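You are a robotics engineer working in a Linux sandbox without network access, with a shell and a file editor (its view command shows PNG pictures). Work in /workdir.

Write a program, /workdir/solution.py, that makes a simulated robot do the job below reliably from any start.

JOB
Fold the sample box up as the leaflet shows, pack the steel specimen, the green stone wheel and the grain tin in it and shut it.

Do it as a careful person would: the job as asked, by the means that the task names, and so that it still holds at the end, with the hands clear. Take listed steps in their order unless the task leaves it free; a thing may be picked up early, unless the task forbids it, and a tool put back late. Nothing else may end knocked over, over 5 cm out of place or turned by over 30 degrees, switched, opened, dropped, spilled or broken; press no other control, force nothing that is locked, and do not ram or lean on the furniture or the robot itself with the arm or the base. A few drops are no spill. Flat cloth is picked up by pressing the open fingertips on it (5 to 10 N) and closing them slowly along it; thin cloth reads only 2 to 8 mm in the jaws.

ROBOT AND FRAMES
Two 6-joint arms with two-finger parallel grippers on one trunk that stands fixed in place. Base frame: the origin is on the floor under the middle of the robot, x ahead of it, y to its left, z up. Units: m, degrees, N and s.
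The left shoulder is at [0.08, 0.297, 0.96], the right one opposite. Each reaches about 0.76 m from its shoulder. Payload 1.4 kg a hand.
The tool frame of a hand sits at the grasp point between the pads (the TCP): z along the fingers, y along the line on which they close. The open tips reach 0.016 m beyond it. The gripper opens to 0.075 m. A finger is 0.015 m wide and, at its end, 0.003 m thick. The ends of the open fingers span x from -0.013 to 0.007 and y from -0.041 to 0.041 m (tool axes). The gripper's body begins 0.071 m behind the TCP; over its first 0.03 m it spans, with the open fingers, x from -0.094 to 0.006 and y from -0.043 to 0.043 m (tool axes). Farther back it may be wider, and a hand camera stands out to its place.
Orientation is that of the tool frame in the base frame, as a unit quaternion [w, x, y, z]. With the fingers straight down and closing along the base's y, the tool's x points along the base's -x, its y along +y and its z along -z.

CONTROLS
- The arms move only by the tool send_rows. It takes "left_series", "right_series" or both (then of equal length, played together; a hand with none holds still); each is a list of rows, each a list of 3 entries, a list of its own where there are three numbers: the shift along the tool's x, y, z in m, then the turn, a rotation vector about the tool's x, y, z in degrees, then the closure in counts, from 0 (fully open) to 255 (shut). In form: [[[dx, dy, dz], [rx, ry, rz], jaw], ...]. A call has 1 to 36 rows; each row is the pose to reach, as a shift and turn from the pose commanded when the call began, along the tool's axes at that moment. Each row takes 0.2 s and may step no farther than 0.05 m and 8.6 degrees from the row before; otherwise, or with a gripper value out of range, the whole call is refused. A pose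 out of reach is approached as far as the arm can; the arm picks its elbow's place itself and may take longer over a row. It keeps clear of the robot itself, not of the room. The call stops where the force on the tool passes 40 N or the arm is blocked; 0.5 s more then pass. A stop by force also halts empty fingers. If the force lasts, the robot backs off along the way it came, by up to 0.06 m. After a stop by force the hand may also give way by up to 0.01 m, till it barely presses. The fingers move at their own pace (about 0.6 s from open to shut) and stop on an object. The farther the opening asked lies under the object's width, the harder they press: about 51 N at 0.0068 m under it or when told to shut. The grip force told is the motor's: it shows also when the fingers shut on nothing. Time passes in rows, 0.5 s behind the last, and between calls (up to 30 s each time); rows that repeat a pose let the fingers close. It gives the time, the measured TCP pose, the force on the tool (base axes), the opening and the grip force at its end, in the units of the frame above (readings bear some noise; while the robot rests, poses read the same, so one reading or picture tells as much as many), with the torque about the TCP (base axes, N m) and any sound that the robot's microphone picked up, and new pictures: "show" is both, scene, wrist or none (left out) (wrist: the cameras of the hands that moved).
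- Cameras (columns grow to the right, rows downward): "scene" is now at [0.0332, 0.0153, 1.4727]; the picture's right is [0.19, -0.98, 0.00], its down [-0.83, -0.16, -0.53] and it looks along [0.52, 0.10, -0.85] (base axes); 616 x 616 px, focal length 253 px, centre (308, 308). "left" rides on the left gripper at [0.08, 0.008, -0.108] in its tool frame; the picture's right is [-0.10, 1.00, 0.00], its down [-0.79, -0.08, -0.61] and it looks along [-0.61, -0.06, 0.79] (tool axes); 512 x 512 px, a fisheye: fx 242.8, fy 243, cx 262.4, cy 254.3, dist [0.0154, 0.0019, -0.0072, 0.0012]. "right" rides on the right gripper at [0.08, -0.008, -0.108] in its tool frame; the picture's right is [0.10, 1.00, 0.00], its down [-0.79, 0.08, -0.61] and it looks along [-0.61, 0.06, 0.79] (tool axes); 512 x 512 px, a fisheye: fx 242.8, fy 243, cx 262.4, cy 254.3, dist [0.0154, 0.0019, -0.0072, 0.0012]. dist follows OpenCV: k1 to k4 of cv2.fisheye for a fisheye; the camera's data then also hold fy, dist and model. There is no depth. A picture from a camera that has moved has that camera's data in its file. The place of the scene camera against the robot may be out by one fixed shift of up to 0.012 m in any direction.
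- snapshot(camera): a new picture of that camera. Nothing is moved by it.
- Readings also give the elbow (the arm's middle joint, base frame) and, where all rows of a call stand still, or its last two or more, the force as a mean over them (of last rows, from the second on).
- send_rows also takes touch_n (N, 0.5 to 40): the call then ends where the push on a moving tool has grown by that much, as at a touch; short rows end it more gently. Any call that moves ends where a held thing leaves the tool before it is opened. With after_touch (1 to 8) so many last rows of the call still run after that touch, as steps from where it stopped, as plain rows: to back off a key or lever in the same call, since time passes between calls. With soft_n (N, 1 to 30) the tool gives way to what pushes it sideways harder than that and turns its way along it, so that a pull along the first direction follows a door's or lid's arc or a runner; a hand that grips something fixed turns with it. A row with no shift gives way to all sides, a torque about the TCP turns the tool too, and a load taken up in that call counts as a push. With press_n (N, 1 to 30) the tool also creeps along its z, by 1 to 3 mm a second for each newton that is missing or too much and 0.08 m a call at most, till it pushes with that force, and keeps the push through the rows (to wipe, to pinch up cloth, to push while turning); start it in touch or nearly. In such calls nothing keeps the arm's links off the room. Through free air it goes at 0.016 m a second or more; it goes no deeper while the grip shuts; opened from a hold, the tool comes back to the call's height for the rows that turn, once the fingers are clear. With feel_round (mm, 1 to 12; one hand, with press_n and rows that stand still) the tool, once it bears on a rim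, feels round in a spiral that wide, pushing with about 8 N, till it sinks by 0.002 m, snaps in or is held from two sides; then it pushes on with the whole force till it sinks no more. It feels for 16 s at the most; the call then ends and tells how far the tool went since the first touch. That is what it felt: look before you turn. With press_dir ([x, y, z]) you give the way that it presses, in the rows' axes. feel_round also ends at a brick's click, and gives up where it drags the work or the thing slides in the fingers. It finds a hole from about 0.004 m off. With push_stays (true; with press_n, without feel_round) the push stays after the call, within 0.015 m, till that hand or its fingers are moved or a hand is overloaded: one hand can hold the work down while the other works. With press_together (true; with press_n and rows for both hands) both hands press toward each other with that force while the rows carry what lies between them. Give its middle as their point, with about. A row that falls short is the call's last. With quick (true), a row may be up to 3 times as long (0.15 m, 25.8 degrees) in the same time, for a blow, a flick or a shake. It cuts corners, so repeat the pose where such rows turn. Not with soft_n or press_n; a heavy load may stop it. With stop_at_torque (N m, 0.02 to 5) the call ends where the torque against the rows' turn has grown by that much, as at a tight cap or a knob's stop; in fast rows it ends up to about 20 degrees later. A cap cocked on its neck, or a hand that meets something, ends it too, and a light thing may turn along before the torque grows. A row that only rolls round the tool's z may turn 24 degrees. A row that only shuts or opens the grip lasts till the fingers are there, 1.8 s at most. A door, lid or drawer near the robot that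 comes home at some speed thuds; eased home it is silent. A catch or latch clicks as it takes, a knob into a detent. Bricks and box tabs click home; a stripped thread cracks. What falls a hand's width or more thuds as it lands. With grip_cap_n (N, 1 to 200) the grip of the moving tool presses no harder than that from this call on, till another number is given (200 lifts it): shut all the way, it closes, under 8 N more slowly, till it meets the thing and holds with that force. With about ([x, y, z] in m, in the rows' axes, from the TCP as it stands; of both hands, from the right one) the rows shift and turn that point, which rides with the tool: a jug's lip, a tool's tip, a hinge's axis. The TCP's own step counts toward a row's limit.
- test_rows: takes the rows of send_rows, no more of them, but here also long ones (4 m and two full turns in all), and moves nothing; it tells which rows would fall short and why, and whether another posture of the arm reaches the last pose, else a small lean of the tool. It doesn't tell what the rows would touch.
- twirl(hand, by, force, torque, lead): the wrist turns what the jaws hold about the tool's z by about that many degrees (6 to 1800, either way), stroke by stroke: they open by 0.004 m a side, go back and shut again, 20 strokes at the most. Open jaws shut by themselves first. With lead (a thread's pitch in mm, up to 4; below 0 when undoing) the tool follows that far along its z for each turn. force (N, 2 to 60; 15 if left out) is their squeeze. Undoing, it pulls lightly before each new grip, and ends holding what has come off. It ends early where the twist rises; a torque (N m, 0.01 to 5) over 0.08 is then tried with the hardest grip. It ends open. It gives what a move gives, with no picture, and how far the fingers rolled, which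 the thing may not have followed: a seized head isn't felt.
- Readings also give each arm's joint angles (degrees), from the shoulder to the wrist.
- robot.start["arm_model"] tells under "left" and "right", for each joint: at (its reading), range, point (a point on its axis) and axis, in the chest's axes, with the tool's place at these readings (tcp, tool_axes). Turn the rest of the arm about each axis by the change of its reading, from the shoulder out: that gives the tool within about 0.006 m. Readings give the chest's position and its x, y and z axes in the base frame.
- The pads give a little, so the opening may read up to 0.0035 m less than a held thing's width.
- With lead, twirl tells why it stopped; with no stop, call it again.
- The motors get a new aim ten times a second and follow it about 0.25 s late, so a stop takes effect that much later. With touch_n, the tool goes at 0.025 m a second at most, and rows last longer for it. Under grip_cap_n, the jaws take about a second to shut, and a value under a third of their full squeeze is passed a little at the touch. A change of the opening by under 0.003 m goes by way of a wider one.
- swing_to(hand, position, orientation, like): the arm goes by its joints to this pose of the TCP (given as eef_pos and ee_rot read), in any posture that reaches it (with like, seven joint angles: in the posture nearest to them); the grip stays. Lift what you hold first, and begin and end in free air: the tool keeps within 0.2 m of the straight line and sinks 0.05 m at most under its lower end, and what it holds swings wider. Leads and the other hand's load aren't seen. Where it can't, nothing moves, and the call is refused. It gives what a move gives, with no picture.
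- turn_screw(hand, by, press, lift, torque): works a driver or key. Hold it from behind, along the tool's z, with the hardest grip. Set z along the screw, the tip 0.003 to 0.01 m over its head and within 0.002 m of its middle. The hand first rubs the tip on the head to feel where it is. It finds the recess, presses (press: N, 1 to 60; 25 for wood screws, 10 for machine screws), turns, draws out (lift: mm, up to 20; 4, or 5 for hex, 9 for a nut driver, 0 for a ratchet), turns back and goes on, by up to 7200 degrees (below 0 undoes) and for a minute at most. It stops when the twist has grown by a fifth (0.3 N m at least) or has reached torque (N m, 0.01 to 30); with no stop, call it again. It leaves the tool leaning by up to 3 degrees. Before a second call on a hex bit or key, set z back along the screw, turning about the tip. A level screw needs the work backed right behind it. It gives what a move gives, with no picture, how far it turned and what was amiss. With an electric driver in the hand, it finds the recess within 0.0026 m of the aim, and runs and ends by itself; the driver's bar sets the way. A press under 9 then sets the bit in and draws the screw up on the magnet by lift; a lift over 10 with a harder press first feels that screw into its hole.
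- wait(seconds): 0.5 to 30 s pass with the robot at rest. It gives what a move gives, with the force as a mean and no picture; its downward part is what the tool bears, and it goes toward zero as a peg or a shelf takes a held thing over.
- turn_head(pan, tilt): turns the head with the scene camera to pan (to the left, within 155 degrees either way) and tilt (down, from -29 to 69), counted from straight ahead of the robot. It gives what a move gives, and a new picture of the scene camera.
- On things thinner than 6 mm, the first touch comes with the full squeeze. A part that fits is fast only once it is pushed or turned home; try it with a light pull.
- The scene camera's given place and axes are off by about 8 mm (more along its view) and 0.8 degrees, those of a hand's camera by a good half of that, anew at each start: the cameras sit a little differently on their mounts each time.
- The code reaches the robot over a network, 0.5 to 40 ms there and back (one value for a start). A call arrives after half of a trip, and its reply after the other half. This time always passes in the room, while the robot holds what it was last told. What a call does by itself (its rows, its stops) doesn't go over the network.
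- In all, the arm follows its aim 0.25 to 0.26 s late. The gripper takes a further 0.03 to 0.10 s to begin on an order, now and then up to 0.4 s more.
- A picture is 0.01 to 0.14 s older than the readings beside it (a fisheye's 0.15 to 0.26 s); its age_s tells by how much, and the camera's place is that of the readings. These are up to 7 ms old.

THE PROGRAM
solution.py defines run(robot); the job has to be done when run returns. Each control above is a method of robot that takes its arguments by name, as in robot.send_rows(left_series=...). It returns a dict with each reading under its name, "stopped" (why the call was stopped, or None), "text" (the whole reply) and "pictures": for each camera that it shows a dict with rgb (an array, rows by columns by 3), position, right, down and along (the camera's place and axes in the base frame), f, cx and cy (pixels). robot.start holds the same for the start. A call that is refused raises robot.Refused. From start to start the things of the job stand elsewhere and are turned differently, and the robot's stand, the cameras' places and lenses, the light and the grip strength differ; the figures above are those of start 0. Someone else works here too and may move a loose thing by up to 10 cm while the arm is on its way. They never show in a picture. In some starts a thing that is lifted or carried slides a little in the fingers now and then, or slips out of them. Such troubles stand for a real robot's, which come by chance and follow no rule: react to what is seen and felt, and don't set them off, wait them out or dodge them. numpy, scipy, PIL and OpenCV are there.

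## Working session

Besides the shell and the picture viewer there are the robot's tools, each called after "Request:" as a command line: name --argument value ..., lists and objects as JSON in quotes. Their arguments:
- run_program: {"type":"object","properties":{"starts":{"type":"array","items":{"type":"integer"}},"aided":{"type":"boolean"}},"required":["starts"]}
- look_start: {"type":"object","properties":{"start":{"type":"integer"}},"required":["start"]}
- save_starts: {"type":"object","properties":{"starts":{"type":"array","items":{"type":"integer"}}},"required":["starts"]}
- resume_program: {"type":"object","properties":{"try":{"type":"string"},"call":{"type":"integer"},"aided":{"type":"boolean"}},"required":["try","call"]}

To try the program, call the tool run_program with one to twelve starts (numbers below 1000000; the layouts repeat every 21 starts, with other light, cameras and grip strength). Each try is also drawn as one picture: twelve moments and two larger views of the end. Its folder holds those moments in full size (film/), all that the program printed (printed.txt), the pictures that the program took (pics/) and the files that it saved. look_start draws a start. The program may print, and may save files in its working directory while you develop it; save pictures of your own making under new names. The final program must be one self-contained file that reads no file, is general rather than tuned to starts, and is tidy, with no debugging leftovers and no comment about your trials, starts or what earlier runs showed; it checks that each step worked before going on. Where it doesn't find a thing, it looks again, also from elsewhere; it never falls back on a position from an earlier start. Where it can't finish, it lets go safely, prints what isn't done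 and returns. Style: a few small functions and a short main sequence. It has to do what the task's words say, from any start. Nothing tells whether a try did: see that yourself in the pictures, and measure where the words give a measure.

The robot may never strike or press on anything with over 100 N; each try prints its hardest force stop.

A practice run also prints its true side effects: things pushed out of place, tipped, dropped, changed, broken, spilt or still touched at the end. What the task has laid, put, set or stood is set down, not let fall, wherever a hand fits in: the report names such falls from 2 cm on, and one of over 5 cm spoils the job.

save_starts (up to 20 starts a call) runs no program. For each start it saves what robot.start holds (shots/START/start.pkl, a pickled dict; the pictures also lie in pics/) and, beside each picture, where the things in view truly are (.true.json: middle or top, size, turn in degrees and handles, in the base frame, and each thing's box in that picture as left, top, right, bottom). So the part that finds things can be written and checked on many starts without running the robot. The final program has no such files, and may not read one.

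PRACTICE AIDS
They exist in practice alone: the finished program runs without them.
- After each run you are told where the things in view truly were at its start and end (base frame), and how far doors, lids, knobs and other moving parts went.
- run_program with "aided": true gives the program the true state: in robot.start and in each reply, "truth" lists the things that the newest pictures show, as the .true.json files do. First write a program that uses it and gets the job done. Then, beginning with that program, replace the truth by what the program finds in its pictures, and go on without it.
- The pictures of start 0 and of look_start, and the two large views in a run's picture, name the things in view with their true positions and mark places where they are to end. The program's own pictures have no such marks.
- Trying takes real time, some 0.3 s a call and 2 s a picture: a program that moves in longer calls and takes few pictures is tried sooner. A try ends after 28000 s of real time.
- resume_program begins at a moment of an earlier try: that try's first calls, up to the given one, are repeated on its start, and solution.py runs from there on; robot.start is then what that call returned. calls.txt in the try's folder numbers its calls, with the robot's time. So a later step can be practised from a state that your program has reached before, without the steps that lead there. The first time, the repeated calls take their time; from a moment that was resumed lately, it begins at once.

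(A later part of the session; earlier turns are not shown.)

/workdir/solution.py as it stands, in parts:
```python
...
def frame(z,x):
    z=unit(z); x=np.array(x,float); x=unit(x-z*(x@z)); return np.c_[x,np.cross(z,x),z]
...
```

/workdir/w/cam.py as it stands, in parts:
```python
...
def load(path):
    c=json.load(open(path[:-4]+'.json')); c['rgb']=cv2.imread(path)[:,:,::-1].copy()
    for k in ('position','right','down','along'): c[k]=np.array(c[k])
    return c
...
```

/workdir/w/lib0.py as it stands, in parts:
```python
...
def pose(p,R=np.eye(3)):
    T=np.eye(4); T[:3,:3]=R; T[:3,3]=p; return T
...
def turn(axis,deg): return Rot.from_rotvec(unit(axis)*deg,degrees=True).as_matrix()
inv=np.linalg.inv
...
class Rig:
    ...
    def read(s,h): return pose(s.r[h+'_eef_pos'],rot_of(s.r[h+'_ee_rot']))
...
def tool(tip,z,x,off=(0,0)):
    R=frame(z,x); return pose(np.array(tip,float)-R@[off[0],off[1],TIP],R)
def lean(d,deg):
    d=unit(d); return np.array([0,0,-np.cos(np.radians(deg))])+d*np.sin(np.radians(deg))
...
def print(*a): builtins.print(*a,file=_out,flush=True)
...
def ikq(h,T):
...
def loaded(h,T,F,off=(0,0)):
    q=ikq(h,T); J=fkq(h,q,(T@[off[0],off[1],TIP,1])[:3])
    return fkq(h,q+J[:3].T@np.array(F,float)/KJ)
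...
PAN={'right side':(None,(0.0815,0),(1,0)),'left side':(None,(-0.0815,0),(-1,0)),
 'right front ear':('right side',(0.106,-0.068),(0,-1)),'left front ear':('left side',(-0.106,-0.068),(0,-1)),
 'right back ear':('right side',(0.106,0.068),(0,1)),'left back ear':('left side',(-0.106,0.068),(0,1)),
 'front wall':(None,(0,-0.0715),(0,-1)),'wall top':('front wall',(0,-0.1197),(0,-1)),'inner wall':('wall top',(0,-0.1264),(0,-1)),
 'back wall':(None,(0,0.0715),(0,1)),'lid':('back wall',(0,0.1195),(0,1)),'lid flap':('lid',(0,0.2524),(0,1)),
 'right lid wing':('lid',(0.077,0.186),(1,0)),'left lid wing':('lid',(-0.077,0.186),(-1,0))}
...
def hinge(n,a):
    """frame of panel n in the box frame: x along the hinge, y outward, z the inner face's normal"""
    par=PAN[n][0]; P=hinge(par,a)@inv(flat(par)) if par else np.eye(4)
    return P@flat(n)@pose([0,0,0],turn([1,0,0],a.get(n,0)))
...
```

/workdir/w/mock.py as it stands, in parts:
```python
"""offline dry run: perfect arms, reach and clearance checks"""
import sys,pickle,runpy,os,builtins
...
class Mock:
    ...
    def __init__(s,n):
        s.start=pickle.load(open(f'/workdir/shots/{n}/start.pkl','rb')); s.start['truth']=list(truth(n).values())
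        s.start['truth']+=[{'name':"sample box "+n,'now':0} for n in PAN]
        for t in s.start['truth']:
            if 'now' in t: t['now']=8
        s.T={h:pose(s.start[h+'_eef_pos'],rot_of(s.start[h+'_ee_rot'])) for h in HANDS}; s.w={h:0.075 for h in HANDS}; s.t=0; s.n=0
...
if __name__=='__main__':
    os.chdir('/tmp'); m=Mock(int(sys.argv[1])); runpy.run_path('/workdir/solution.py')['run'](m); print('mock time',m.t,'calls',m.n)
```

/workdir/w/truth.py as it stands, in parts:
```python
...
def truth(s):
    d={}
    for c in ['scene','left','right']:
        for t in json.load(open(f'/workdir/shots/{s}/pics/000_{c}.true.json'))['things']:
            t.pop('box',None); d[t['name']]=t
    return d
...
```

View /workdir/w/a.png

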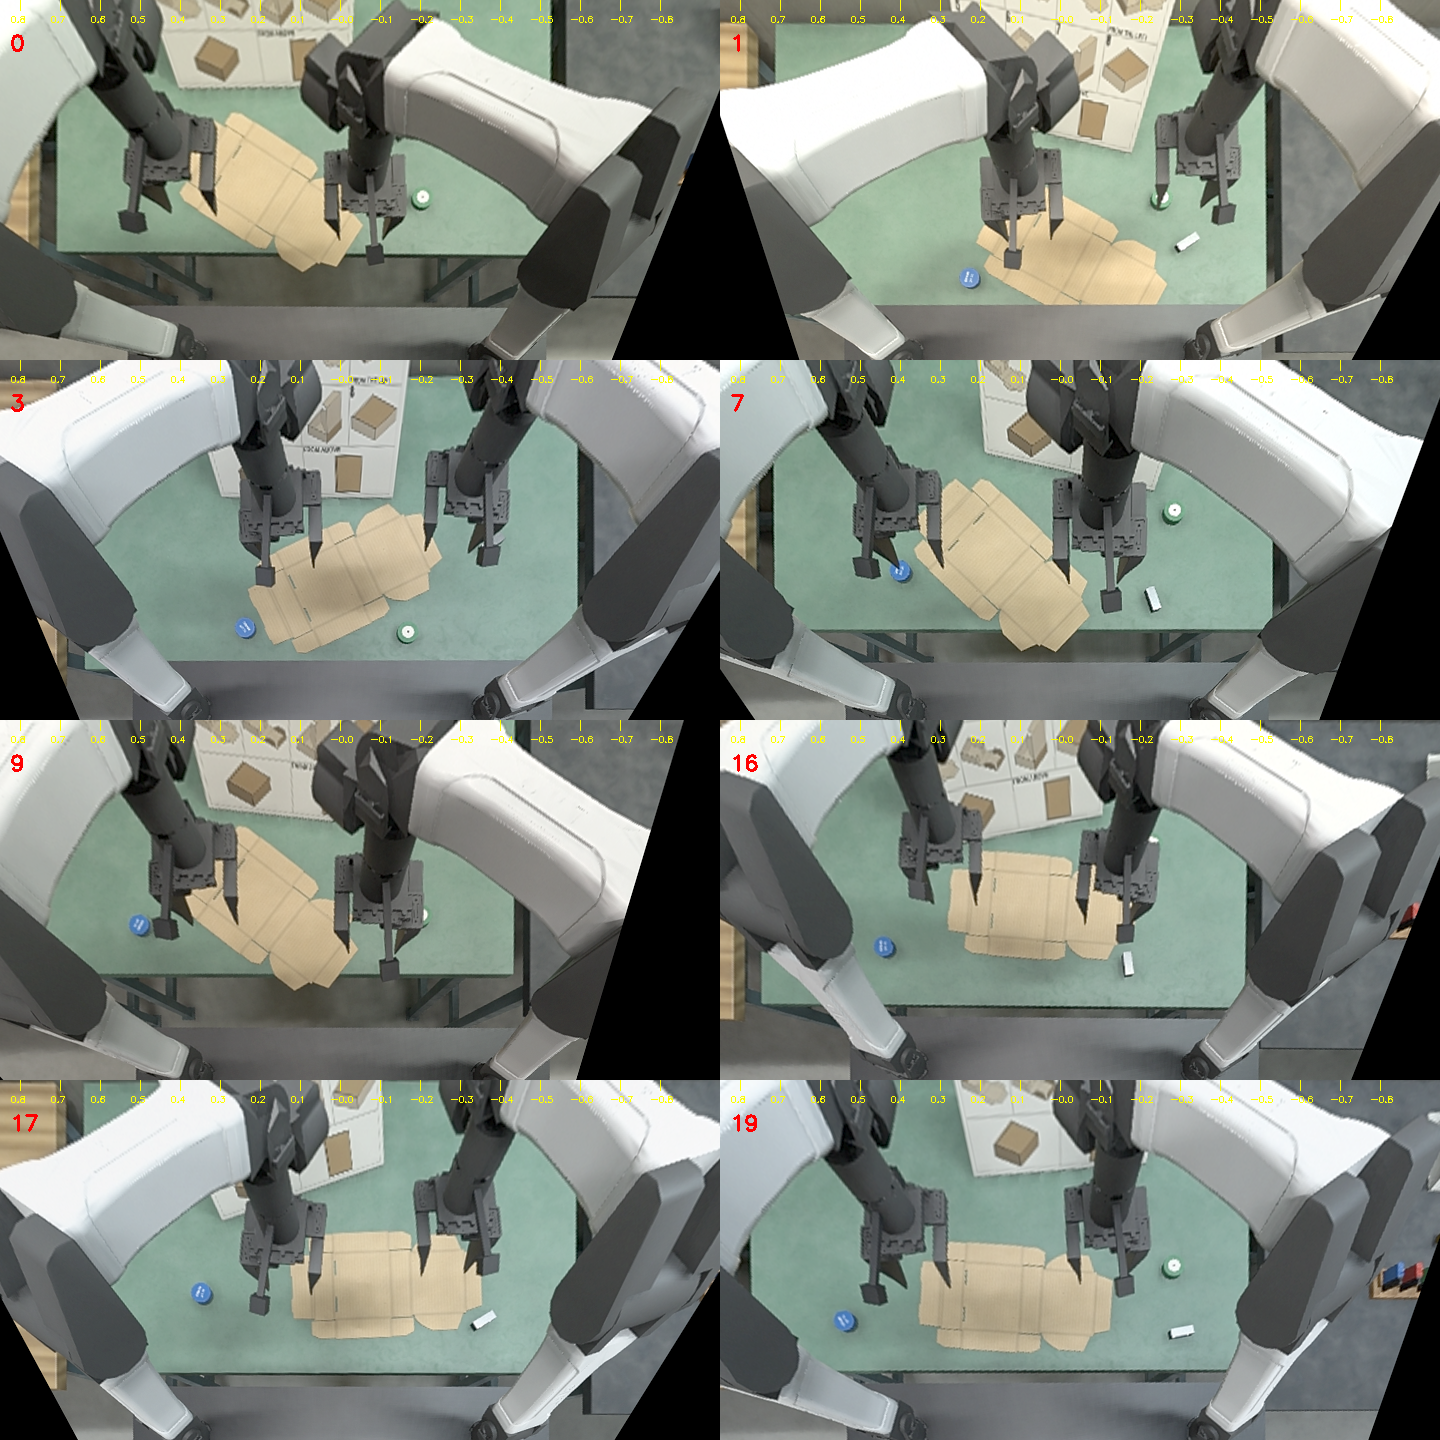

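```bash
mkdir -p /workdir/w/src; cd /workdir/w/src; cat > a_geo.py <<'E'
"""Folds the sample box as the leaflet shows, packs the three goods and shuts it.

All planning is done for a blank whose lid points to the robot's left; if it points
to the right, Rig mirrors the whole world. Poses are 4x4 matrices (or arrays of them).
Box frame: origin on the table under the middle of the base, y toward the lid.
"""
import cv2
import numpy as np
from numpy.linalg import inv, norm
from scipy.spatial.transform import Rotation

TABLE = 0.74
CARD = 0.003
TIP = 0.016                       # the fingertips lie this far beyond the TCP
SPAN = 0.075                      # widest opening of the jaws
FRONT, BACK = "right", "left"     # the hands at the blank's front end and at its lid end
OTHER = {FRONT: BACK, BACK: FRONT}
X, Y, Z = np.eye(3)


class Trouble(Exception):
    """A step did not work out."""


# ---------------------------------------------------------------- poses

def shift(x=0.0, y=0.0, z=0.0):
    p = np.stack(np.broadcast_arrays(x, y, z), -1)
    T = np.zeros(p.shape[:-1] + (4, 4)) + np.eye(4)
    T[..., :3, 3] = p
    return T


def spin(axis, degrees):
    a = np.radians(degrees)
    T = np.zeros(np.shape(a) + (4, 4)) + np.eye(4)
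    i, j = ("xyz".index(axis) + 1) % 3, ("xyz".index(axis) + 2) % 3
    T[..., i, i] = T[..., j, j] = np.cos(a)
    T[..., j, i], T[..., i, j] = np.sin(a), -np.sin(a)
    return T


def twist(move, turn):
    T = shift(*move)
    T[:3, :3] = Rotation.from_rotvec(turn).as_matrix()
    return T


def turn_of(T):
    return Rotation.from_matrix(T[:3, :3]).as_rotvec()


def apply(T, points):
    return np.asarray(points) @ np.swapaxes(T[..., :3, :3], -1, -2) + T[..., None, :3, 3]


def place(T, point=(0, 0, 0)):
    return T[..., :3, :3] @ np.asarray(point, float) + T[..., :3, 3]


def between(A, B, s):
    T = A @ twist((0, 0, 0), turn_of(inv(A) @ B) * s)
    T[:3, 3] = place(A) * (1 - s) + place(B) * s
    return T


def on_table(x, y, yaw):
    return shift(x, y, TABLE) @ spin("z", yaw)


def yaw_of(T):
    return np.degrees(np.arctan2(-T[..., 0, 1], T[..., 1, 1]))


def finger(x, y, z, lean=0.0, toward=90.0, camera=180.0):
    """Tool with its tips at a point, leaning so that they point toward one heading,
    and with its camera toward another."""
    tilt = spin("z", toward) @ spin("y", -np.asarray(lean, float)) @ spin("z", np.subtract(camera, toward))
    return shift(x, y, z) @ tilt @ spin("x", 180) @ shift(z=-TIP)


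def pinch(u, v, slant, side):
    """Tool that pinches a panel from its free edge, in the panel's frame: tips at (u, v)."""
    T = np.eye(4)
    T[:3, :3] = np.c_[side * X, side * Z, -Y]
    return shift(u, v) @ spin("z", slant) @ T @ shift(z=-TIP)


# ---------------------------------------------------------------- the blank

def mirrored(half):
    return half + [(-x, y) for x, y in half[::-1]]


# name: parent, middle of the hinge (mm), heading away from it, outline about the hinge (mm)
SHEET = {
    "front wall": ("base", (0, -71.5), -90, mirrored([(81.5, 0), (81.5, 48.2)])),
    "wall top": ("front wall", (0, -119.7), -90, mirrored([(77, 0), (77, 6.7)])),
    "inner wall": ("wall top", (0, -126.4), -90, mirrored([(77, 0), (77, 44.6)])),
    "back wall": ("base", (0, 71.5), 90, mirrored([(81.5, 0), (81.5, 48)])),
    "lid": ("back wall", (0, 119.5), 90, mirrored([(77, 0), (77, 132.9)])),
    "flap": ("lid", (0, 252.4), 90, mirrored([(77, 0), (70, 39.6)])),
}
for side, s in (("far", 1), ("near", -1)):
    SHEET[side + " side"] = ("base", (s * 81.5, 0), 90 - s * 90, mirrored([(68, 0), (68, 48)]))
    SHEET[side + " front ear"] = (side + " side", (s * 106, -68), -90, mirrored([(22, 0), (22, 58)]))
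    SHEET[side + " back ear"] = (side + " side", (s * 106, 68), 90, mirrored([(22, 0), (22, 54.5)]))
    SHEET[side + " wing"] = ("lid", (s * 77, 186), 90 - s * 90, mirrored([(60, 0), (55, 36)]))


def panel(name, folds):
    """Frame of a panel in the box frame: x along its hinge, y outward, z off its inner face."""
    if name == "base":
        return shift(z=CARD / 2)
    parent = SHEET[name][0]
    return panel(parent, folds) @ inv(flat(parent)) @ flat(name) @ spin("x", folds.get(name, 0))


def flat(name):
    _, (x, y), heading, _ = SHEET.get(name, (None, (0, 0), 90, None))
    return shift(x / 1000, y / 1000, CARD / 2) @ spin("z", heading - 90)


def corners(folds):
    return np.vstack([apply(panel(name, folds), [(u / 1000, v / 1000, 0) for u, v in SHEET[name][3]])
                      for name in SHEET])


# ---------------------------------------------------------------- the arms

SHOULDER = {"left": np.array([0.06, 0.3, 0.96]), "right": np.array([0.06, -0.3, 0.96])}
UPPER, LOWER, WRIST, ELBOW_SET = 0.264, 0.2522, 0.074, 13.76
STIFFNESS = np.radians([80, 80, 80, 10, 10, 10])      # N m per degree
LINKS = (((0, 0, 0), "z"), ((0.02, 0, 0), "y"), ((0, 0, 0.264), "y"),
         ((0.245, 0, 0.06), "y"), ((WRIST, 0, 0), "z"), ((0, 0, 0), "x"))
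FLANGE = shift(0.1663, 0, -0.044) @ spin("y", 90)


def joints(hand, T):
    """Joint angles for tool poses, and how much of the arm's length is left over."""
    w = place(T @ inv(FLANGE)) - SHOULDER[hand]
    swing = np.degrees(np.arctan2(w[..., 1], w[..., 0]))
    R = spin("z", -swing) @ T
    pitch = np.arctan2(-R[..., 2, 2], R[..., 0, 2])
    yaw = np.degrees(np.arcsin(np.clip(R[..., 1, 2], -1, 1)))
    R = spin("z", -yaw) @ spin("y", -np.degrees(pitch)) @ R
    roll = np.degrees(np.arctan2(R[..., 2, 1], R[..., 1, 1]))
    out = np.hypot(w[..., 0], w[..., 1]) - WRIST * np.cos(pitch) - 0.02
    up = w[..., 2] + WRIST * np.sin(pitch)
    bend = np.arccos(np.clip((out ** 2 + up ** 2 - UPPER ** 2 - LOWER ** 2) / (2 * UPPER * LOWER), -1, 1))
    lift = np.degrees(np.arctan2(out, up) - np.arctan2(LOWER * np.sin(bend), UPPER + LOWER * np.cos(bend)))
    elbow = np.degrees(bend) + ELBOW_SET - 90
    q = np.stack([swing, lift, elbow, np.degrees(pitch) - lift - elbow, yaw, roll], -1)
    return q, UPPER + LOWER - np.hypot(out, up)


def links(hand, q):
    """Frames of the six joints and of the tool."""
    frames = [shift(*SHOULDER[hand])]
    for i, (offset, axis) in enumerate(LINKS):
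        frames.append(frames[-1] @ shift(*offset) @ spin(axis, q[..., i]))
    return frames[1:] + [frames[-1] @ FLANGE]


def pushing(hand, T, force, tip=(0, 0, TIP)):
    """The command under which the soft arm stands at T and pushes with a force."""
    q = joints(hand, T)[0]
    torque = [np.cross(place(T, tip) - place(F), force) @ F[:3, "xyz".index(axis)]
              for F, (_, axis) in zip(links(hand, q), LINKS)]
    return links(hand, q + torque / STIFFNESS)[-1]


def balls(hand, T, opening=0.01):
    """Centres and radii of balls that cover the hand and the forearm."""
    body = [(-0.044, 0, z, 0.033) for z in (-0.185, -0.155, -0.125)]
    body += [(x, y, -0.086, 0.021) for x in (-0.078, -0.044, -0.01) for y in (-0.028, 0, 0.028)]
    body += [(0.039, 0, -0.137, 0.009), (0.066, 0, -0.126, 0.009), (0.088, 0, -0.118, 0.022)]
    body += [(x, s * (opening / 2 + y), z, r) for s in (-1, 1) for x, y, z, r in
             ((-0.01, 0.007, -0.03, 0.013), (-0.008, 0.01, -0.058, 0.016), (-0.045, 0.004, -0.05, 0.012))]
    body = np.array(body)
    frames = links(hand, joints(hand, T)[0])
    forearm = apply(frames[2], np.linspace((0, 0, 0), LINKS[3][0], 4))
    motor = apply(frames[3], [(WRIST, 0, 0.045), (WRIST, 0, 0.075)])
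    return (np.concatenate([apply(T, body[:, :3]), forearm, motor], -2),
            np.r_[body[:, 3], 0.055, 0.045, 0.045, 0.05, 0.036, 0.036])


def slack(hand, T, room, opening=0.01, other=None, solid=True):
    """How far tool poses are from the joint limits, the robot's body, the room and the other
    hand's poses, in degrees or millimetres, whichever is least."""
    q, spare = joints(hand, T)
    centres, radii = balls(hand, T, opening)
    ahead, height = centres[..., 0], centres[..., 2]
    gaps = [np.hypot(np.maximum(ahead - 0.155, 0), np.maximum(height - 0.895, 0)) - radii]
    if solid:
        gaps += [height - radii - TABLE + 0.015, room.to_leaflet(centres) - radii + 0.01]
    if other is not None:
        theirs, their_radii = balls(OTHER[hand], other)
        squares = ((centres ** 2).sum(-1)[..., None] + (theirs ** 2).sum(-1)[..., None, :]
                   - 2 * centres @ np.swapaxes(theirs, -1, -2))
        gaps.append((np.sqrt(np.maximum(squares, 0)) - their_radii).min(-1) - radii)
    limits = [88 - abs(q[..., 3]), 88 - abs(q[..., 4]), 118 - abs(q[..., 5]), 82 - q[..., 2], spare * 1000]
    return np.min(np.broadcast_arrays(*limits, *(g.min(-1) * 1000 for g in gaps)), 0)
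E
cat > ../t1.py <<'E'
import sys; sys.path.insert(0,'/workdir/w')
import lib0, numpy as np
exec(open('/workdir/w/src/a_geo.py').read())
T=on_table(0.4,0.1,10)@finger(0.01,0.02,0.03,30,70,150)
print(np.abs(T-lib0.pose([0.4,0.1,0.74],lib0.turn([0,0,1],10))@lib0.tool([0.01,0.02,0.03],lib0.lean([np.cos(1.2217),np.sin(1.2217),0],30),T[:3,0]@on_table(0,0,10)[:3,:3])).max())
for h in ('left','right'):
    q,s=joints(h,T); print(q,np.degrees(lib0.ikq(h,T)),np.abs(links(h,q)[-1]-T).max(), np.abs(pushing(h,T,[3,2,-5])-lib0.loaded(h,T,[3,2,-5])).max())
print(T[:3,0])
print(np.abs(panel('near back ear',{'near side':80,'near back ear':30})-lib0.hinge('left back ear',{'left side':80,'left back ear':30})).max(), np.abs(pinch(.01,.02,20,-1)-lib0.pinch(np.eye(4),.01,.02,20,-1)).max())
E
python3 ../t1.py; cat /workdir/runs/018_start12/out.txt | cut -c1-170; python3 -c "
import pickle; s=pickle.load(open('/workdir/shots/3/start.pkl','rb')); print(s.keys()); print({k:v for k,v in s['pictures']['left'].items() if k!='rgb'}); print({k:v for k,v in s['pictures']['scene'].items() if k!='rgb'})
L=pickle.load(open('/workdir/runs/018_start12/log.pkl','rb')); print(L[5][1].keys(), L[5][1]['text'])"
```

```text
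1.5006655223484544e-05
[-37.1957  61.1045 -25.9592  69.6363  26.4058 -20.6817] [-37.1957  61.1045  64.0408  69.6363  26.4058 -20.6817] 3.064729426549562e-05 4.926614671774132e-16
[ 40.4864  55.1921 -13.2663  24.0655  18.5499  64.464 ] [40.4864 55.1921 76.7337 24.0655 18.5499 64.464 ] 2.8037388172807987e-05 2.7755575615628914e-16
[-0.9437  0.3191  0.0868]
1.1102230246251565e-16 0.0
hold   [-21.   33.6   4.2] edge [-171.     1.5] F [1.3, 12.8] [-0.0, -0.0, None] ([0.43, 0.06, 0.741], -4.0, 0) 0.0002 
push   [  -0.  -169.1    2. ] edge [-171.     1.5] F [-6.0, 1.0] [-0.0, -0.0, -0.0] ([0.43, 0.06, 0.741], -4.0, 0) 0.0748 
flick  [   0.9 -145.6   21.8] edge [-170.9    4.9] F [0.6, 0.4] [0.7, 1.2, 1.4] ([0.43, 0.06, 0.741], -4.0, 0) 0.0748 
off    [  -0.2 -183.2   16.5] edge [-170.9    4.9] F [1.3, -0.4] [0.7, 1.2, 1.4] ([0.43, 0.06, 0.741], -4.0, 0) 0.0748 
down   [   0.8 -185.7    1.7] edge [-170.9    4.9] F [-0.4, 3.0] [0.7, 1.2, 1.4] ([0.43, 0.06, 0.741], -4.0, 0) 0.0747 
under1 [   0.5 -178.3    2. ] edge [-170.9    4.9] F [-2.4, 2.1] [0.7, 1.2, 1.4] ([0.43, 0.06, 0.741], -4.0, 0) 0.0748 
under2.5 [   0.1 -170.2    2.4] edge [-170.9    4.6] F [-1.0, 0.8] [0.6, 1.2, 1.3] ([0.43, 0.06, 0.741], -4.0, 0) 0.0748 
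under4 [   0.3 -169.6    2.6] edge [-170.9    4.6] F [-3.3, 1.4] [0.6, 1.2, 1.3] ([0.43, 0.06, 0.741], -4.0, 0) 0.0748 
wait   [   0.2 -169.7    2.3] edge [-170.9    4.6] F [-3.2, 2.8] [0.6, 1.2, 1.3] ([0.43, 0.06, 0.741], -4.0, 0) 0.0748 
al38   [   0.7 -167.9    2.8] edge [-170.8    7.1] F [-2.3, 0.6] [2.0, 1.2, 1.3] ([0.43, 0.06, 0.741], -4.0, 0) 0.0748 
al46   [   0.8 -167.6    3. ] edge [-170.8    7.2] F [-2.9, 0.6] [2.1, 1.2, 1.3] ([0.43, 0.06, 0.741], -4.0, 0) 0.0748 
al54   [   1.  -167.1    3.6] edge [-170.8    7.2] F [-1.6, -0.3] [2.1, 1.2, 1.3] ([0.43, 0.06, 0.741], -4.0, 0) 0.0748 
in     [   5.3 -157.1    3.3] edge [-170.1   14.2] F [-4.3, 2.2] [4.8, 2.8, 2.4] ([0.43, 0.061, 0.741], -4.0, 0) 0.0748 
pinch  [  20.3 -142.9   18.8] edge [-161.7   34. ] F [-0.6, 2.9] [4.4, 14.6, 17.7] ([0.431, 0.061, 0.741], -3.0, 0) 0.0021 
free   [  20.6 -143.6   20.5] edge [-161.8   33.9] F [-0.7, 2.2] [4.5, 14.2, 17.7] ([0.428, 0.063, 0.743], -2.0, 1) 0.0023 
rot40  [  21.3 -142.4   20.6] edge [-160.7   33.5] F [-0.6, 1.4] [2.4, 14.2, 22.4] ([0.426, 0.065, 0.744], -1.0, 2) 0.0023 
open   [  20.8 -147.9   21.3] edge [-170.4   10.6] F [-1.6, 3.5] [1.7, 0.9, 6.9] ([0.425, 0.073, 0.742], -1.0, 0) 0.0502 
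wait   [  20.8 -147.9   21.3] edge [-170.4   10.6] F [-1.5, 3.6] [1.7, 0.9, 6.9] ([0.425, 0.073, 0.742], -1.0, 0) 0.0503 
rot70  [  19.  -145.    36.2] edge [-145.1   43.2] F [-1.0, 3.7] [-0.0, 10.5, 54.6] ([0.424, 0.089, 0.741], 3.0, 0) 0.002 
open   [  10.9 -174.5   22.5] edge [-167.    20.4] F [-0.6, 0.3] [0.5, 0.6, 23.2] ([0.423, 0.106, 0.742], 3.0, 0) 0.05 
wait   [  10.9 -174.5   22.4] edge [-167.    20.4] F [-0.5, 1.3] [0.5, 0.6, 23.2] ([0.423, 0.106, 0.742], 3.0, 0) 0.05 
rot100 [  10.  -171.3   21.6] edge [-167.3   19.4] F [0.4, 0.8] [0.0, 0.6, 23.0] ([0.423, 0.108, 0.742], 3.0, 0) 0.0001 
open   [   9.3 -198.6   21.5] edge [-168.3   16.6] F [1.3, 0.1] [-0.1, -0.5, 20.6] ([0.422, 0.136, 0.742], 3.0, 0) 0.0496 
wait   [   9.3 -198.6   21.5] edge [-168.3   16.6] F [0.4, 0.1] [-0.1, -0.5, 20.6] ([0.422, 0.136, 0.742], 3.0, 0) 0.0496 
rot130 [  10.7 -189.2   18.1] edge [-168.3   16.6] F [-2.6, 0.2] [-0.1, -0.5, 20.6] ([0.422, 0.136, 0.742], 3.0, 0) 0.0001 
open   [   9.4 -207.2   23.1] edge [-170.1    9.1] F [-0.7, 1.1] [-0.9, -2.3, 14.5] ([0.423, 0.151, 0.742], 3.0, 0) 0.05 
wait   [   9.4 -207.2   23.1] edge [-170.1    9.1] F [-1.5, 0.7] [-0.9, -2.3, 14.5] ([0.423, 0.151, 0.742], 3.0, 0) 0.05 
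out    [  13.7 -180.5   71.2] edge [-169.5   12.2] F [1.7, -0.1] [-0.8, -1.4, 17.3] ([0.422, 0.154, 0.742], 3.0, 0) 0.0501 
wait   [  13.8 -180.3   71.8] edge [-169.5   12.2] F [0.4, -0.6] [-0.8, -1.4, 17.3] ([0.422, 0.154, 0.742], 3.0, 0) 0.0501 
dict_keys(['stopped', 'text', 't', 'left_eef_pos', 'left_ee_rot', 'left_ft_force', 'left_ft_torque', 'left_width', 'left_grip_force', 'left_joint angles', 'left_elbow', 'right_eef_pos', 'right_ee_rot', 'right_ft_force', 'right_ft_torque', 'right_width', 'right_grip_force', 'right_joint angles', 'right_elbow', 'chest position', 'chest axes', 'head pan, tilt', 'pictures', 'arm_model'])
{'position': array([0.2389, 0.1005, 1.0616]), 'right': array([1.037e-01, 9.946e-01, 9.000e-04]), 'down': array([ 0.7936, -0.0832,  0.6028]), 'along': array([ 0.5996, -0.0618, -0.798 ]), 'f': 242.8, 'cx': 262.4, 'cy': 254.3, 'fy': 243.0, 'dist': array([ 0.0154,  0.0019, -0.0072,  0.0012]), 'model': 'fisheye', 'age_s': 0.202}
{'position': array([ 0.0305, -0.0059,  1.469 ]), 'right': array([-0.0764, -0.9971,  0.    ]), 'down': array([-0.8704,  0.0667, -0.4878]), 'along': array([ 0.4864, -0.0373, -0.873 ]), 'f': 292.0, 'cx': 308.0, 'cy': 308.0, 'age_s': 0.025}
dict_keys(['stopped', 'text', 't', 'left_eef_pos', 'left_ee_rot', 'left_ft_force', 'left_ft_torque', 'left_width', 'left_grip_force', 'left_joint angles', 'left_elbow', 'right_eef_pos', 'right_ee_rot', 'right_ft_force', 'right_ft_torque', 'right_width', 'right_grip_force', 'right_joint angles', 'right_elbow', "left joints allow a turn about the tool's z of", "right joints allow a turn about the tool's z of", 'chest position', 'chest axes', 'head pan, tilt', 'truth']) t: 12.1
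left_eef_pos: [0.4057, 0.1006, 0.7581]
left_ee_rot: [0.227, 0.255, 0.92, -0.19]
left_ft_force: [-1.6, 4.0, 12.9]
left_ft_torque: [0.05, -0.03, 0.04]
left_width: 0.0002
left_grip_force: 42.6
left_joint angles: [23.0, 32.9, 0.0, 123.3, -6.4, 72.3, -3.1]
left_elbow: [0.2068, 0.2324, 1.1806]
right_eef_pos: [0.4204, -0.0769, 0.7675]
right_ee_rot: [0.005, 0.035, 0.99, 0.135]
right_ft_force: [0.7, -6.0, 1.0]
right_ft_torque: [-0.2, 0.04, -0.04]
right_width: 0.0748
right_grip_force: 0.4
right_joint angles: [23.7, 47.9, 0.0, 88.4, 36.4, 76.4, 28.6]
right_elbow: [0.2586, -0.2115, 1.1383]
left joints allow a turn about the tool's z of: [120.0, -120.0]
right joints allow a turn about the tool's z of: [90.0, -150.0]
chest position: [-0.0003, -0.0002, 0.9601]
chest axes: [[1.0, 0.0, 0.0002], [0.0, 1.0, 0.0001], [-0.0002, -0.0001, 1.0]]
head pan, tilt: [4.2, 64.4]
```

```bash
cd /workdir/w/src; cat > b_rig.py <<'E'


# ---------------------------------------------------------------- the robot

class Rig:
    """Moves the hands through poses, in the real world or in its mirror image."""

    def __init__(self, robot):
        self.robot, self.reply = robot, robot.start
        self.glass, self.real = np.eye(4), {FRONT: FRONT, BACK: BACK}
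        self.aim = {hand: self.pose(hand) for hand in OTHER}
        self.jaw = {hand: SPAN for hand in OTHER}
        self.pictures = {}

    def mirror(self):
        self.glass, self.real = np.diag([1.0, -1, 1, 1]), OTHER
        self.aim = {hand: self.glass @ self.aim[OTHER[hand]] @ self.glass for hand in OTHER}
        self.jaw = {hand: self.jaw[OTHER[hand]] for hand in OTHER}

    def read(self, hand, what):
        return self.reply[f"{self.real[hand]}_{what}"]

    def pose(self, hand):
        w, x, y, z = self.read(hand, "ee_rot")
        T = twist(self.read(hand, "eef_pos"), Rotation.from_quat([x, y, z, w]).as_rotvec())
        return self.glass @ T @ self.glass

    def force(self, hand):
        return self.glass[:3, :3] @ self.read(hand, "ft_force")

    def move(self, paths, jaws=None, step=0.03, turn=7.0, rest=0):
        """Takes the hands through their lists of poses, in step with each other."""
        self.jaw.update(jaws or {})
        rows = {hand: [self.aim[hand]] for hand in paths}
        for goals in zip(*paths.values()):
            legs = [(rows[hand][-1], goal) for hand, goal in zip(paths, goals)]
            count = int(max(max(norm(place(A) - place(B)) / step, np.degrees(norm(turn_of(inv(A) @ B))) / turn)
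                            for A, B in legs) - 1e-6) + 1
            for hand, (A, B) in zip(paths, legs):
                rows[hand] += [between(A, B, (i + 1) / count) for i in range(count)]
        rows = {hand: poses[1:] + poses[-1:] * rest for hand, poses in rows.items()}
        for i in range(0, len(next(iter(rows.values()))), 36):
            self.send({hand: poses[i:i + 36] for hand, poses in rows.items()})

    def send(self, rows):
        series = {}
        for hand, poses in rows.items():
            steps = [self.glass @ inv(self.aim[hand]) @ T @ self.glass for T in poses]
            closure = int(round(255 * (1 - self.jaw[hand] / SPAN)))
            series[self.real[hand] + "_series"] = [
                [place(D).tolist(), np.degrees(turn_of(D)).tolist(), closure] for D in steps]
        self.reply = self.robot.send_rows(**series)
        fault = self.reply["stopped"] or next((v for k, v in self.reply.items() if "out of reach" in k), None)
        for hand, poses in rows.items():
            self.aim[hand] = self.pose(hand) if fault else poses[-1]
        if fault:
            raise Trouble(fault)

    def go(self, hand, *poses, jaw=None, **pace):
        self.move({hand: poses}, None if jaw is None else {hand: jaw}, **pace)

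    def arch(self, hand, goal, count=6):
        """Poses on the way to a goal by way of the joints, nowhere lower than the straight line."""
        start, end = joints(hand, self.aim[hand])[0], joints(hand, goal)[0]
        s = np.linspace(0, 1, count + 1)[1:-1]
        way = links(hand, start + s[:, None] * (end - start))[-1]
        floor = self.aim[hand][2, 3] * (1 - s) + goal[2, 3] * s
        way[:, 2, 3] = np.maximum(way[:, 2, 3], floor)
        return [*way, goal]

    def travel(self, goals, jaws=None):
        self.move({hand: self.arch(hand, goal) for hand, goal in goals.items()}, jaws, step=0.045, turn=8.4)

    def wait(self, seconds):
        self.reply = self.robot.wait(seconds=seconds)

    def picture(self, camera):
        name = self.real.get(camera, camera)
        shot = dict(self.robot.snapshot(camera=name)["pictures"][name])
        for key in ("position", "right", "down", "along"):
            shot[key] = self.glass[:3, :3] @ shot[key]
        return shot
E
cat > d_job.py <<'E'


# ---------------------------------------------------------------- where to work

class Room:
    def __init__(self, edge, leaflet, end):
        self.edge, self.leaflet, self.end = edge, leaflet, end

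    def to_leaflet(self, points):
        height = points[..., 2] - TABLE
        return np.where(height > 0.32, 1.0, self.leaflet + 0.3 * height - points[..., 0])


PARKED = {FRONT: finger(0.30, -0.40, 0.95, camera=180), BACK: finger(0.30, 0.40, 0.95, camera=180)}
ENOUGH = 22


class Job:
    def __init__(self, rig):
        self.rig, self.room = rig, None
        self.box = None           # pose of the box frame
        self.folds = {}           # present angles of the creases
        self.handle = None        # pose of the front hand in the box frame while it holds the box

    def station(self, poses, near=None, openings=None):
        """A pose for the box on the table from which the hands can take pairs of poses
        (front hand, back hand; box frame), and not far from where it is."""
        near = self.box if near is None else near
        x, y, yaw = (g.ravel() for g in np.meshgrid(
            np.arange(0.26, 0.5, 0.015), np.arange(-0.28, 0.22, 0.03), np.arange(-35, 50, 7.0)))
        boxes = on_table(*(np.r_[g, now] for g, now in ((x, near[0, 3]), (y, near[1, 3]), (yaw, yaw_of(near)))))
        rim = apply(boxes, corners(self.folds))
        score = 1000 * np.min([self.room.to_leaflet(rim).min(-1), self.room.end - rim[..., 1].max(-1) + 0.03,
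                               place(boxes, (0, 0.04, 0))[:, 0] - self.room.edge - 0.02], 0)
        for front, back, *rest in poses:
            solid = not rest or rest[0]
            live = score > 0
            A = None if front is None else boxes[live] @ front
            for hand, T, other in ((FRONT, A, None), (BACK, None if back is None else boxes[live] @ back, A)):
                if T is not None:
                    score[live] = np.minimum(score[live], slack(hand, T, self.room, other=other if solid else None,
                                                                solid=solid))
        cost = 40 * norm(place(boxes) - place(near), axis=-1) + 0.1 * abs(yaw_of(boxes) - yaw_of(near))
        best = np.argmax(np.minimum(score, ENOUGH) - cost)
        log("station", place(boxes[best])[:2], yaw_of(boxes[best]).round(), "slack", score[best].round())
        if score[best] <= 0:
            raise Trouble("no room to work on the box")
        return boxes[best]

    # ------------------------------------------------------------ holding the box

    def hold_pose(self, x, y, z, busy):
        """A way for the back hand's shut fingers to press on a point of the box, clear of the front hand."""
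        lean, toward, camera = (g.ravel() for g in np.meshgrid((0, 12, 24), range(0, 360, 30), range(0, 360, 30)))
        ways = self.box @ finger(x, y, z, lean, toward, camera)
        score = np.min([slack(BACK, shift(z=up) @ ways, self.room, other=self.box @ T)
                        for T in busy for up in (0, 0.06)], 0)
        best = np.argmax(np.minimum(score, 35) - 0.1 * lean - 0.02 * abs(joints(BACK, ways)[0][:, 5]))
        log("hold", lean[best], toward[best], camera[best], "slack", score[best].round())
        return ways[best]

    def press(self, hand, T, force, tip=(0, 0, TIP)):
        """Command for a pose and a force that are given in the box frame."""
        return pushing(hand, self.box @ T, self.box[:3, :3] @ force, tip)

    def carried(self, goal, count=3):
        """Poses of the front hand that take the box to a goal."""
        return [between(self.box, goal, s) @ self.handle for s in np.linspace(0, 1, count + 1)[1:]]

    def carry(self, goal, back=None):
        """Slides the box to a goal, its front a little off the table."""
        way = [shift(z=0.012) @ T for T in self.carried(goal)]
        paths = {FRONT: [shift(z=0.012) @ self.rig.aim[FRONT], *way, goal @ self.handle]}
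        if back is not None:
            paths[BACK] = self.rig.arch(BACK, back, 5)
        self.rig.move(paths, step=0.035, turn=8)
        self.box = goal

    def take_handle(self):
        """Gets a finger under the flat inner wall, and pinches it."""
        rig, edge, tip = self.rig, -0.171, (0, -SPAN / 2, TIP)

        def blade(y, z, lean, push=0.0, lift=0.0, x=0.0):
            return self.press(FRONT, finger(x, y, z, lean) @ shift(y=SPAN / 2), (0, push, lift), tip)

        hold = self.hold_pose(0, 0.02, CARD, [finger(0, -0.14, 0.02, 15), finger(0, -0.14, 0.03, 55)])
        rig.travel({BACK: shift(z=0.05) @ hold, FRONT: blade(edge - 0.02, 0.05, 15)}, {BACK: 0, FRONT: SPAN})
        self.look(FRONT, "handle")
        rig.move({BACK: [hold, pushing(BACK, hold, -10 * Z)],
                  FRONT: [blade(edge - 0.013, 0.015, 15), blade(edge - 0.012, 0, 15, 0, -3)]}, step=0.02)
        floor = place(inv(self.box) @ rig.pose(FRONT), tip)[2]
        self.note("floor", FRONT, tip)
        rig.go(FRONT, blade(edge, floor, 15, 1.5, -2), blade(edge, floor, 15, 6, -1.5), step=0.015)
        self.note("push", FRONT, tip)
        rig.go(FRONT, blade(edge, floor + 0.008, 15, 6, 0.5), blade(edge + 0.002, floor + 0.02, 15, 6, 0.5), step=0.015)
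        self.note("flick", FRONT, tip)
        rig.go(FRONT, blade(edge - 0.014, floor + 0.02, 15), blade(edge - 0.014, floor + 0.01, 32),
               blade(edge - 0.012, floor, 32, 0, -2), blade(edge, floor, 32, 2.5, -2), step=0.02)
        self.note("under", FRONT, tip)
        rig.go(FRONT, blade(edge + 0.002, floor, 42, 3, -1.5), blade(edge + 0.004, floor + 0.001, 58, 3, -1, 0.008),
               blade(edge + 0.028, floor + 0.002, 58, 2, 0, 0.02), step=0.012, turn=5)
        self.note("in", FRONT, tip)
        self.folds.update({"wall top": 18, "inner wall": 18})
        self.handle = shift(z=-0.003) @ panel("inner wall", self.folds) @ pinch(-0.012, 0.018, -8, 1)
        rig.go(FRONT, self.box @ self.handle @ shift(y=SPAN / 2 - 0.003), step=0.012)
        rig.go(FRONT, self.box @ self.handle, jaw=0, step=0.013, rest=2)
        rig.go(BACK, hold, shift(z=0.08) @ hold)
        self.note("pinch", FRONT)
        if rig.read(FRONT, "width") < 0.001:
            raise Trouble("the inner wall is not in the fingers")

    # ------------------------------------------------------------ folding

    def crease(self, name, grip, rest_angle=85):
        """Turns a pinched panel to its stop, holds it there so that it stays up, and lets it go."""
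        rig = self.rig
        def at(angle):
            return self.box @ panel(name, {**self.folds, name: angle}) @ grip
        start = self.folds.get(name, 0)
        rig.go(BACK, *(shift(z=-0.002) @ at(a) for a in np.linspace(start, 157, 9)[1:]), turn=8)
        self.note("stop", BACK)
        rig.wait(5)
        self.note("held", BACK)
        rig.go(BACK, *(at(a) for a in np.linspace(157, rest_angle, 5)[1:]), turn=8)
        self.folds[name] = rest_angle
        rig.go(BACK, at(rest_angle), at(rest_angle), at(rest_angle) @ shift(z=-0.05), jaw=0.025)
        self.note("free", BACK)

    def fold_flat_panel(self, name, grip, lifted):
        """Lifts the box so that the back hand can pinch a panel that lies flat, and folds that up."""
        rig, first, length = self.rig, 46, SHEET[name][3][1][1] / 1000
        def at(angle):
            return panel(name, {**self.folds, name: angle}) @ grip
        low, high = lifted(0.03), lifted(0.03 + 0.7 * length)
        gape = shift(y=0.022 * np.sign((low @ at(first))[2, 1]))
        far_off = low @ at(first) @ gape @ shift(z=-0.06)
        begin = self.station([(high @ self.handle, far_off), (low @ self.handle, low @ at(first))])
        end = self.station([(self.handle, at(a), a <= 140) for a in (90, 120, 140, 157)]
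                           + [(None, at(85) @ shift(z=-0.05))], begin)
        rig.travel({BACK: shift(z=0.08) @ begin @ far_off}, {BACK: 0.07})
        self.carry(begin)
        rig.move({FRONT: [begin @ high @ self.handle], BACK: [begin @ far_off]})
        self.look(BACK, name, high)
        rig.go(BACK, begin @ low @ at(first) @ gape, step=0.02)
        self.note("gape", BACK)
        rig.move({FRONT: [begin @ low @ self.handle], BACK: [begin @ low @ at(first)]}, {BACK: 0}, step=0.009, rest=2)
        self.note("pinch", BACK)
        if rig.read(BACK, "width") < 0.001:
            raise Trouble(f"the {name} is not in the fingers")
        way = [(between(begin @ low, end, s), first + (80 - first) * s) for s in (0.33, 0.67, 1)]
        rig.move({FRONT: [box @ self.handle for box, _ in way], BACK: [box @ at(a) for box, a in way]})
        self.box, self.folds[name] = end, 80
        self.crease(name, grip)

    def fold_side(self, name):
        s = 1 if name.startswith("far") else -1
        def nose_up(height):
            return shift(y=0.29) @ spin("x", -np.degrees(height / 0.29)) @ shift(y=-0.29)
        self.fold_flat_panel(name, pinch(0.022 * s, 0.024, 28 * s, -s), nose_up)

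    def fold_ear(self, name):
        rig = self.rig
        up = 1 if name in ("far front ear", "near back ear") else -1
        grip = pinch(up * -0.002, 0.033, up * 90, 1 if "front" in name else -1)
        def at(angle):
            return panel(name, {**self.folds, name: angle}) @ grip
        above = at(0) @ shift(z=-0.04)
        goal = self.station([(self.handle, at(a), a <= 140) for a in (0, 50, 100, 140, 157)]
                            + [(self.handle, above), (None, at(85) @ shift(z=-0.04))])
        rig.go(BACK, shift(z=0.02) @ rig.aim[BACK])
        self.carry(goal, shift(z=0.015) @ goal @ above)
        rig.go(BACK, goal @ above, jaw=0.04)
        self.look(BACK, name)
        rig.go(BACK, self.box @ at(0), step=0.02)
        rig.go(BACK, self.box @ at(0), jaw=0, rest=2)
        self.note("pinch", BACK)
        if rig.read(BACK, "width") < 0.001:
            raise Trouble(f"the {name} is not in the fingers")
        self.crease(name, grip)
E
cat > z_dev.py <<'E'


# ---------------------------------------------------------------- development only
import pickle, glob, os, builtins, traceback, copy
np.set_printoptions(suppress=True, precision=3, linewidth=200)
_out = open('out.txt', 'w')
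def log(*a): builtins.print(*a, file=_out, flush=True)
TRUTH = {}
SHORT = {'right side':'R','left side':'L','right front ear':'Rf','left front ear':'Lf','right back ear':'Rb','left back ear':'Lb','front wall':'F','wall top':'T','inner wall':'I','back wall':'B','lid':'lid','lid flap':'flap','right lid wing':'Rw','left lid wing':'Lw'}
class Spy:
    def __init__(s, robot): s._r = robot; s.start = robot.start; s.Refused = robot.Refused; s.n = 0; s.absorb(robot.start)
    def absorb(s, r):
        for t in r.get('truth', []) or []: TRUTH[t['name']] = t
        for k, v in r.items():
            if 'sound' in k or 'heard' in k: log('   SOUND', k, v)
    def __getattr__(s, name):
        def f(**k):
            r = getattr(s._r, name)(**k); s.n += 1; s.absorb(r); return r
        return f
def true_box(rig):
    t = TRUTH['sample box']; return rig.glass @ on_table(t['centre'][0], t['centre'][1], t['yaw']) @ rig.glass @ (spin('z', 180) if rig.glass[1, 1] < 0 else np.eye(4))
def note(self, tag, hand, tip=(0, 0, TIP)):
    rig = self.rig; s = f"{tag:6s} t={rig.reply['t']:.0f} {hand[0]} {(place(inv(self.box) @ rig.pose(hand), tip) * 1000).round(1)} F{(rig.force(hand) @ self.box[:3, :3]).round(1)} w={rig.read(hand, 'width') * 1000:.1f}"
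    if 'sample box' in TRUTH:
        D = inv(self.box) @ true_box(rig); t = TRUTH['sample box']
        s += f" box{(place(D)[:2] * 1000).round()} y{yaw_of(D):.0f} z{(t['centre'][2] - 0.741) * 1000:.0f} t{t['tilt']} "
        s += ' '.join(f"{v}={TRUTH['sample box ' + k]['now']:.0f}" for k, v in SHORT.items() if abs(TRUTH.get('sample box ' + k, {}).get('now', 0)) > 1.5 or (k in ('front wall', 'wall top', 'inner wall') and tag in ('flick', 'under')))
    log(s)
Job.note = note
def dev_look(self, hand, tag, lifted=np.eye(4)):
    shot = self.rig.picture(hand)
    pickle.dump(dict(shot=shot, box=self.box @ lifted, folds=dict(self.folds), truth=copy.deepcopy(TRUTH), glass=self.rig.glass, tag=tag, tool={h: self.rig.pose(h) for h in OTHER}, hand=hand, jaw=dict(self.rig.jaw)), open(f'look_{self.rig.reply["t"]:06.1f}.pkl', 'wb'))
    self.note('look', hand)
def staged(robot, stages):
    spy = Spy(robot); rig = Rig(spy); job = Job(rig); first = 0
    if robot.start['t'] > 0:
        for f in sorted(glob.glob('/workdir/runs/*/stage_*.pkl'), key=os.path.getmtime)[::-1]:
            c = pickle.load(open(f, 'rb'))
            if abs(c['t'] - robot.start['t']) < 0.06 and np.allclose(c['pos'], robot.start['left_eef_pos'], atol=0.001): break
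        else: raise SystemExit('no checkpoint')
        first = [n for n, _ in stages].index(c['name']); spy.n = c['n']; rig.__dict__.update(c['rig']); job.__dict__.update(c['job']); TRUTH.update({**c['truth'], **TRUTH})
        job.room = Room.__new__(Room); job.room.__dict__.update(c['room'])
    try:
        for name, f in stages[first:]:
            if job.room is not None:
                if getattr(robot, 'real', True): rig.wait(0.5)
                pickle.dump(dict(name=name, n=spy.n, t=rig.reply['t'], pos=rig.reply['left_eef_pos'], truth=TRUTH, room=job.room.__dict__, rig={k: v for k, v in rig.__dict__.items() if k not in ('robot', 'reply')}, job={k: v for k, v in job.__dict__.items() if k not in ('rig', 'room')}), open(f'stage_{spy.n:03d}.pkl', 'wb'))
            log(f'==== {name} (call {spy.n})'); f(job)
    except Trouble as e:
        log('TROUBLE', e, traceback.format_exc().splitlines()[-7:-1:2]); rig.picture('scene')
    except Exception:
        log(traceback.format_exc())
E
cat > y_main.py <<'E'
Job.look = dev_look
def begin(job):
    rig = job.rig; t = TRUTH['sample box']
    if abs(t['yaw']) > 90: rig.mirror()
    job.box = true_box(rig); x = job.box[0, 3]
    job.room = Room(x - 0.2, x + 0.2, 0.44)
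    rig.travel(PARKED)
    log('box', place(job.box), yaw_of(job.box))
STAGES = [('begin', begin), ('handle', lambda j: j.take_handle())]
STAGES += [(n, lambda j, n=n: j.fold_side(n)) for n in ('far side', 'near side')]
STAGES += [(n, lambda j, n=n: j.fold_ear(n)) for n in ('near front ear', 'far front ear', 'far back ear', 'near back ear')]
STAGES += [('end', lambda j: j.rig.picture('scene'))]
def run(robot): staged(robot, STAGES)
E
cat > ../mk.sh <<'E'
#!/bin/bash
cd /workdir/w/src; cat a_geo.py b_rig.py $(ls c_*.py 2>/dev/null) d_job.py z_dev.py y_main.py > /workdir/solution.py
E
cat > ../o.sh <<'E'
#!/bin/bash
for d in $(ls -d /workdir/runs/* | tail -${1:-1}); do echo "## $d"; cat $d/out.txt | cut -c1-${2:-200}; done
E
chmod +x ../mk.sh ../o.sh; cat > ../mock2.py <<'E'
"""offline dry run: perfect arms"""
import sys,pickle,runpy,os,numpy as np
sys.path.insert(0,'/workdir/w')
from truth import truth
os.chdir('/tmp'); S=runpy.run_path('/workdir/solution.py'); globals().update({k:S[k] for k in 'twist Rotation slack Room norm place inv turn_of joints'.split()})
class Mock:
    real=False
    class Refused(Exception): pass
    def __init__(s,n):
        s.start=pickle.load(open(f'/workdir/shots/{n}/start.pkl','rb')); s.start['truth']=list(truth(n).values())
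        q=lambda h:s.start[h+'_ee_rot']
        s.T={h:twist(s.start[h+'_eef_pos'],Rotation.from_quat(q(h)[1:]+q(h)[:1]).as_rotvec()) for h in ('left','right')}; s.w={h:0.075 for h in s.T}; s.t=0; s.n=0
    def reply(s):
        r=dict(s.start); r['t']=s.t; s.n+=1
        for h in s.T:
            q=Rotation.from_matrix(s.T[h][:3,:3]).as_quat(); r[h+'_eef_pos']=list(s.T[h][:3,3]); r[h+'_ee_rot']=[q[3],*q[:3]]; r[h+'_width']=max(s.w[h],0.0022)
        return r
    def send_rows(s,left_series=None,right_series=None,**k):
        R={h:x for h,x in (('left',left_series),('right',right_series)) if x}; T0=dict(s.T); P={h:[] for h in s.T}
        n=len(next(iter(R.values()))); assert n<=36
        for i in range(n):
            for h in R:
                p,rv,j=R[h][i]; T=T0[h]@twist(p,np.radians(rv)); D=inv(s.T[h])@T; assert norm(place(D))<=0.05 and np.degrees(norm(turn_of(D)))<=8.6
                s.T[h]=T; s.w[h]=0.075*(1-j/255)
            for h in P: P[h].append(s.T[h])
        s.t+=0.2*n+0.5
        for h in R:
            T=np.array(P[h]); m=slack(h,T,None,s.w[h],solid=False); o=slack(h,T,None,s.w[h],other=np.array(P['left' if h=='right' else 'right']),solid=False)
            if m.min()<6: S['log']('  MOCK call',s.n+1,h,'slack',m.min().round(),'row',m.argmin(),'of',n,joints(h,T[m.argmin()])[0].round(),place(T[m.argmin()]))
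            elif o.min()<6: S['log']('  MOCK call',s.n+1,h,'other',o.min().round(),'row',o.argmin(),'of',n)
        return s.reply()
    def wait(s,seconds): s.t+=seconds; return s.reply()
    def snapshot(s,camera): return s.reply()
m=Mock(int(sys.argv[1])); S['run'](m)
for l in open('/tmp/out.txt'):
    if len(sys.argv)>2 or ' t=' not in l: print(l.rstrip()[:200])
print('mock time',round(m.t),'calls',m.n)
E
../mk.sh; time python3 ../mock2.py 18
```

```text
==== begin (call 0)
box [0.359 0.009 0.74 ] 5.0
==== handle (call 1)
hold 12 330 120 slack 47.0
==== far side (call 11)
station [0.305 0.02 ] 28.0 slack 23.0
station [ 0.38 -0.04] 7.0 slack 25.0
==== near side (call 22)
station [0.44 0.05] 7.0 slack 17.0
station [0.335 0.05 ] 21.0 slack 19.0
==== near front ear (call 33)
station [0.365 0.08 ] -14.0 slack 24.0
==== far front ear (call 43)
station [0.38 0.14] -14.0 slack 11.0
==== far back ear (call 53)
station [0.365 0.14 ] -14.0 slack 24.0
==== near back ear (call 63)
station [0.365 0.14 ] -14.0 slack 27.0
==== end (call 73)
mock time 149 calls 74
real	0m1.137s
user	0m1.073s
sys	0m0.163s
```

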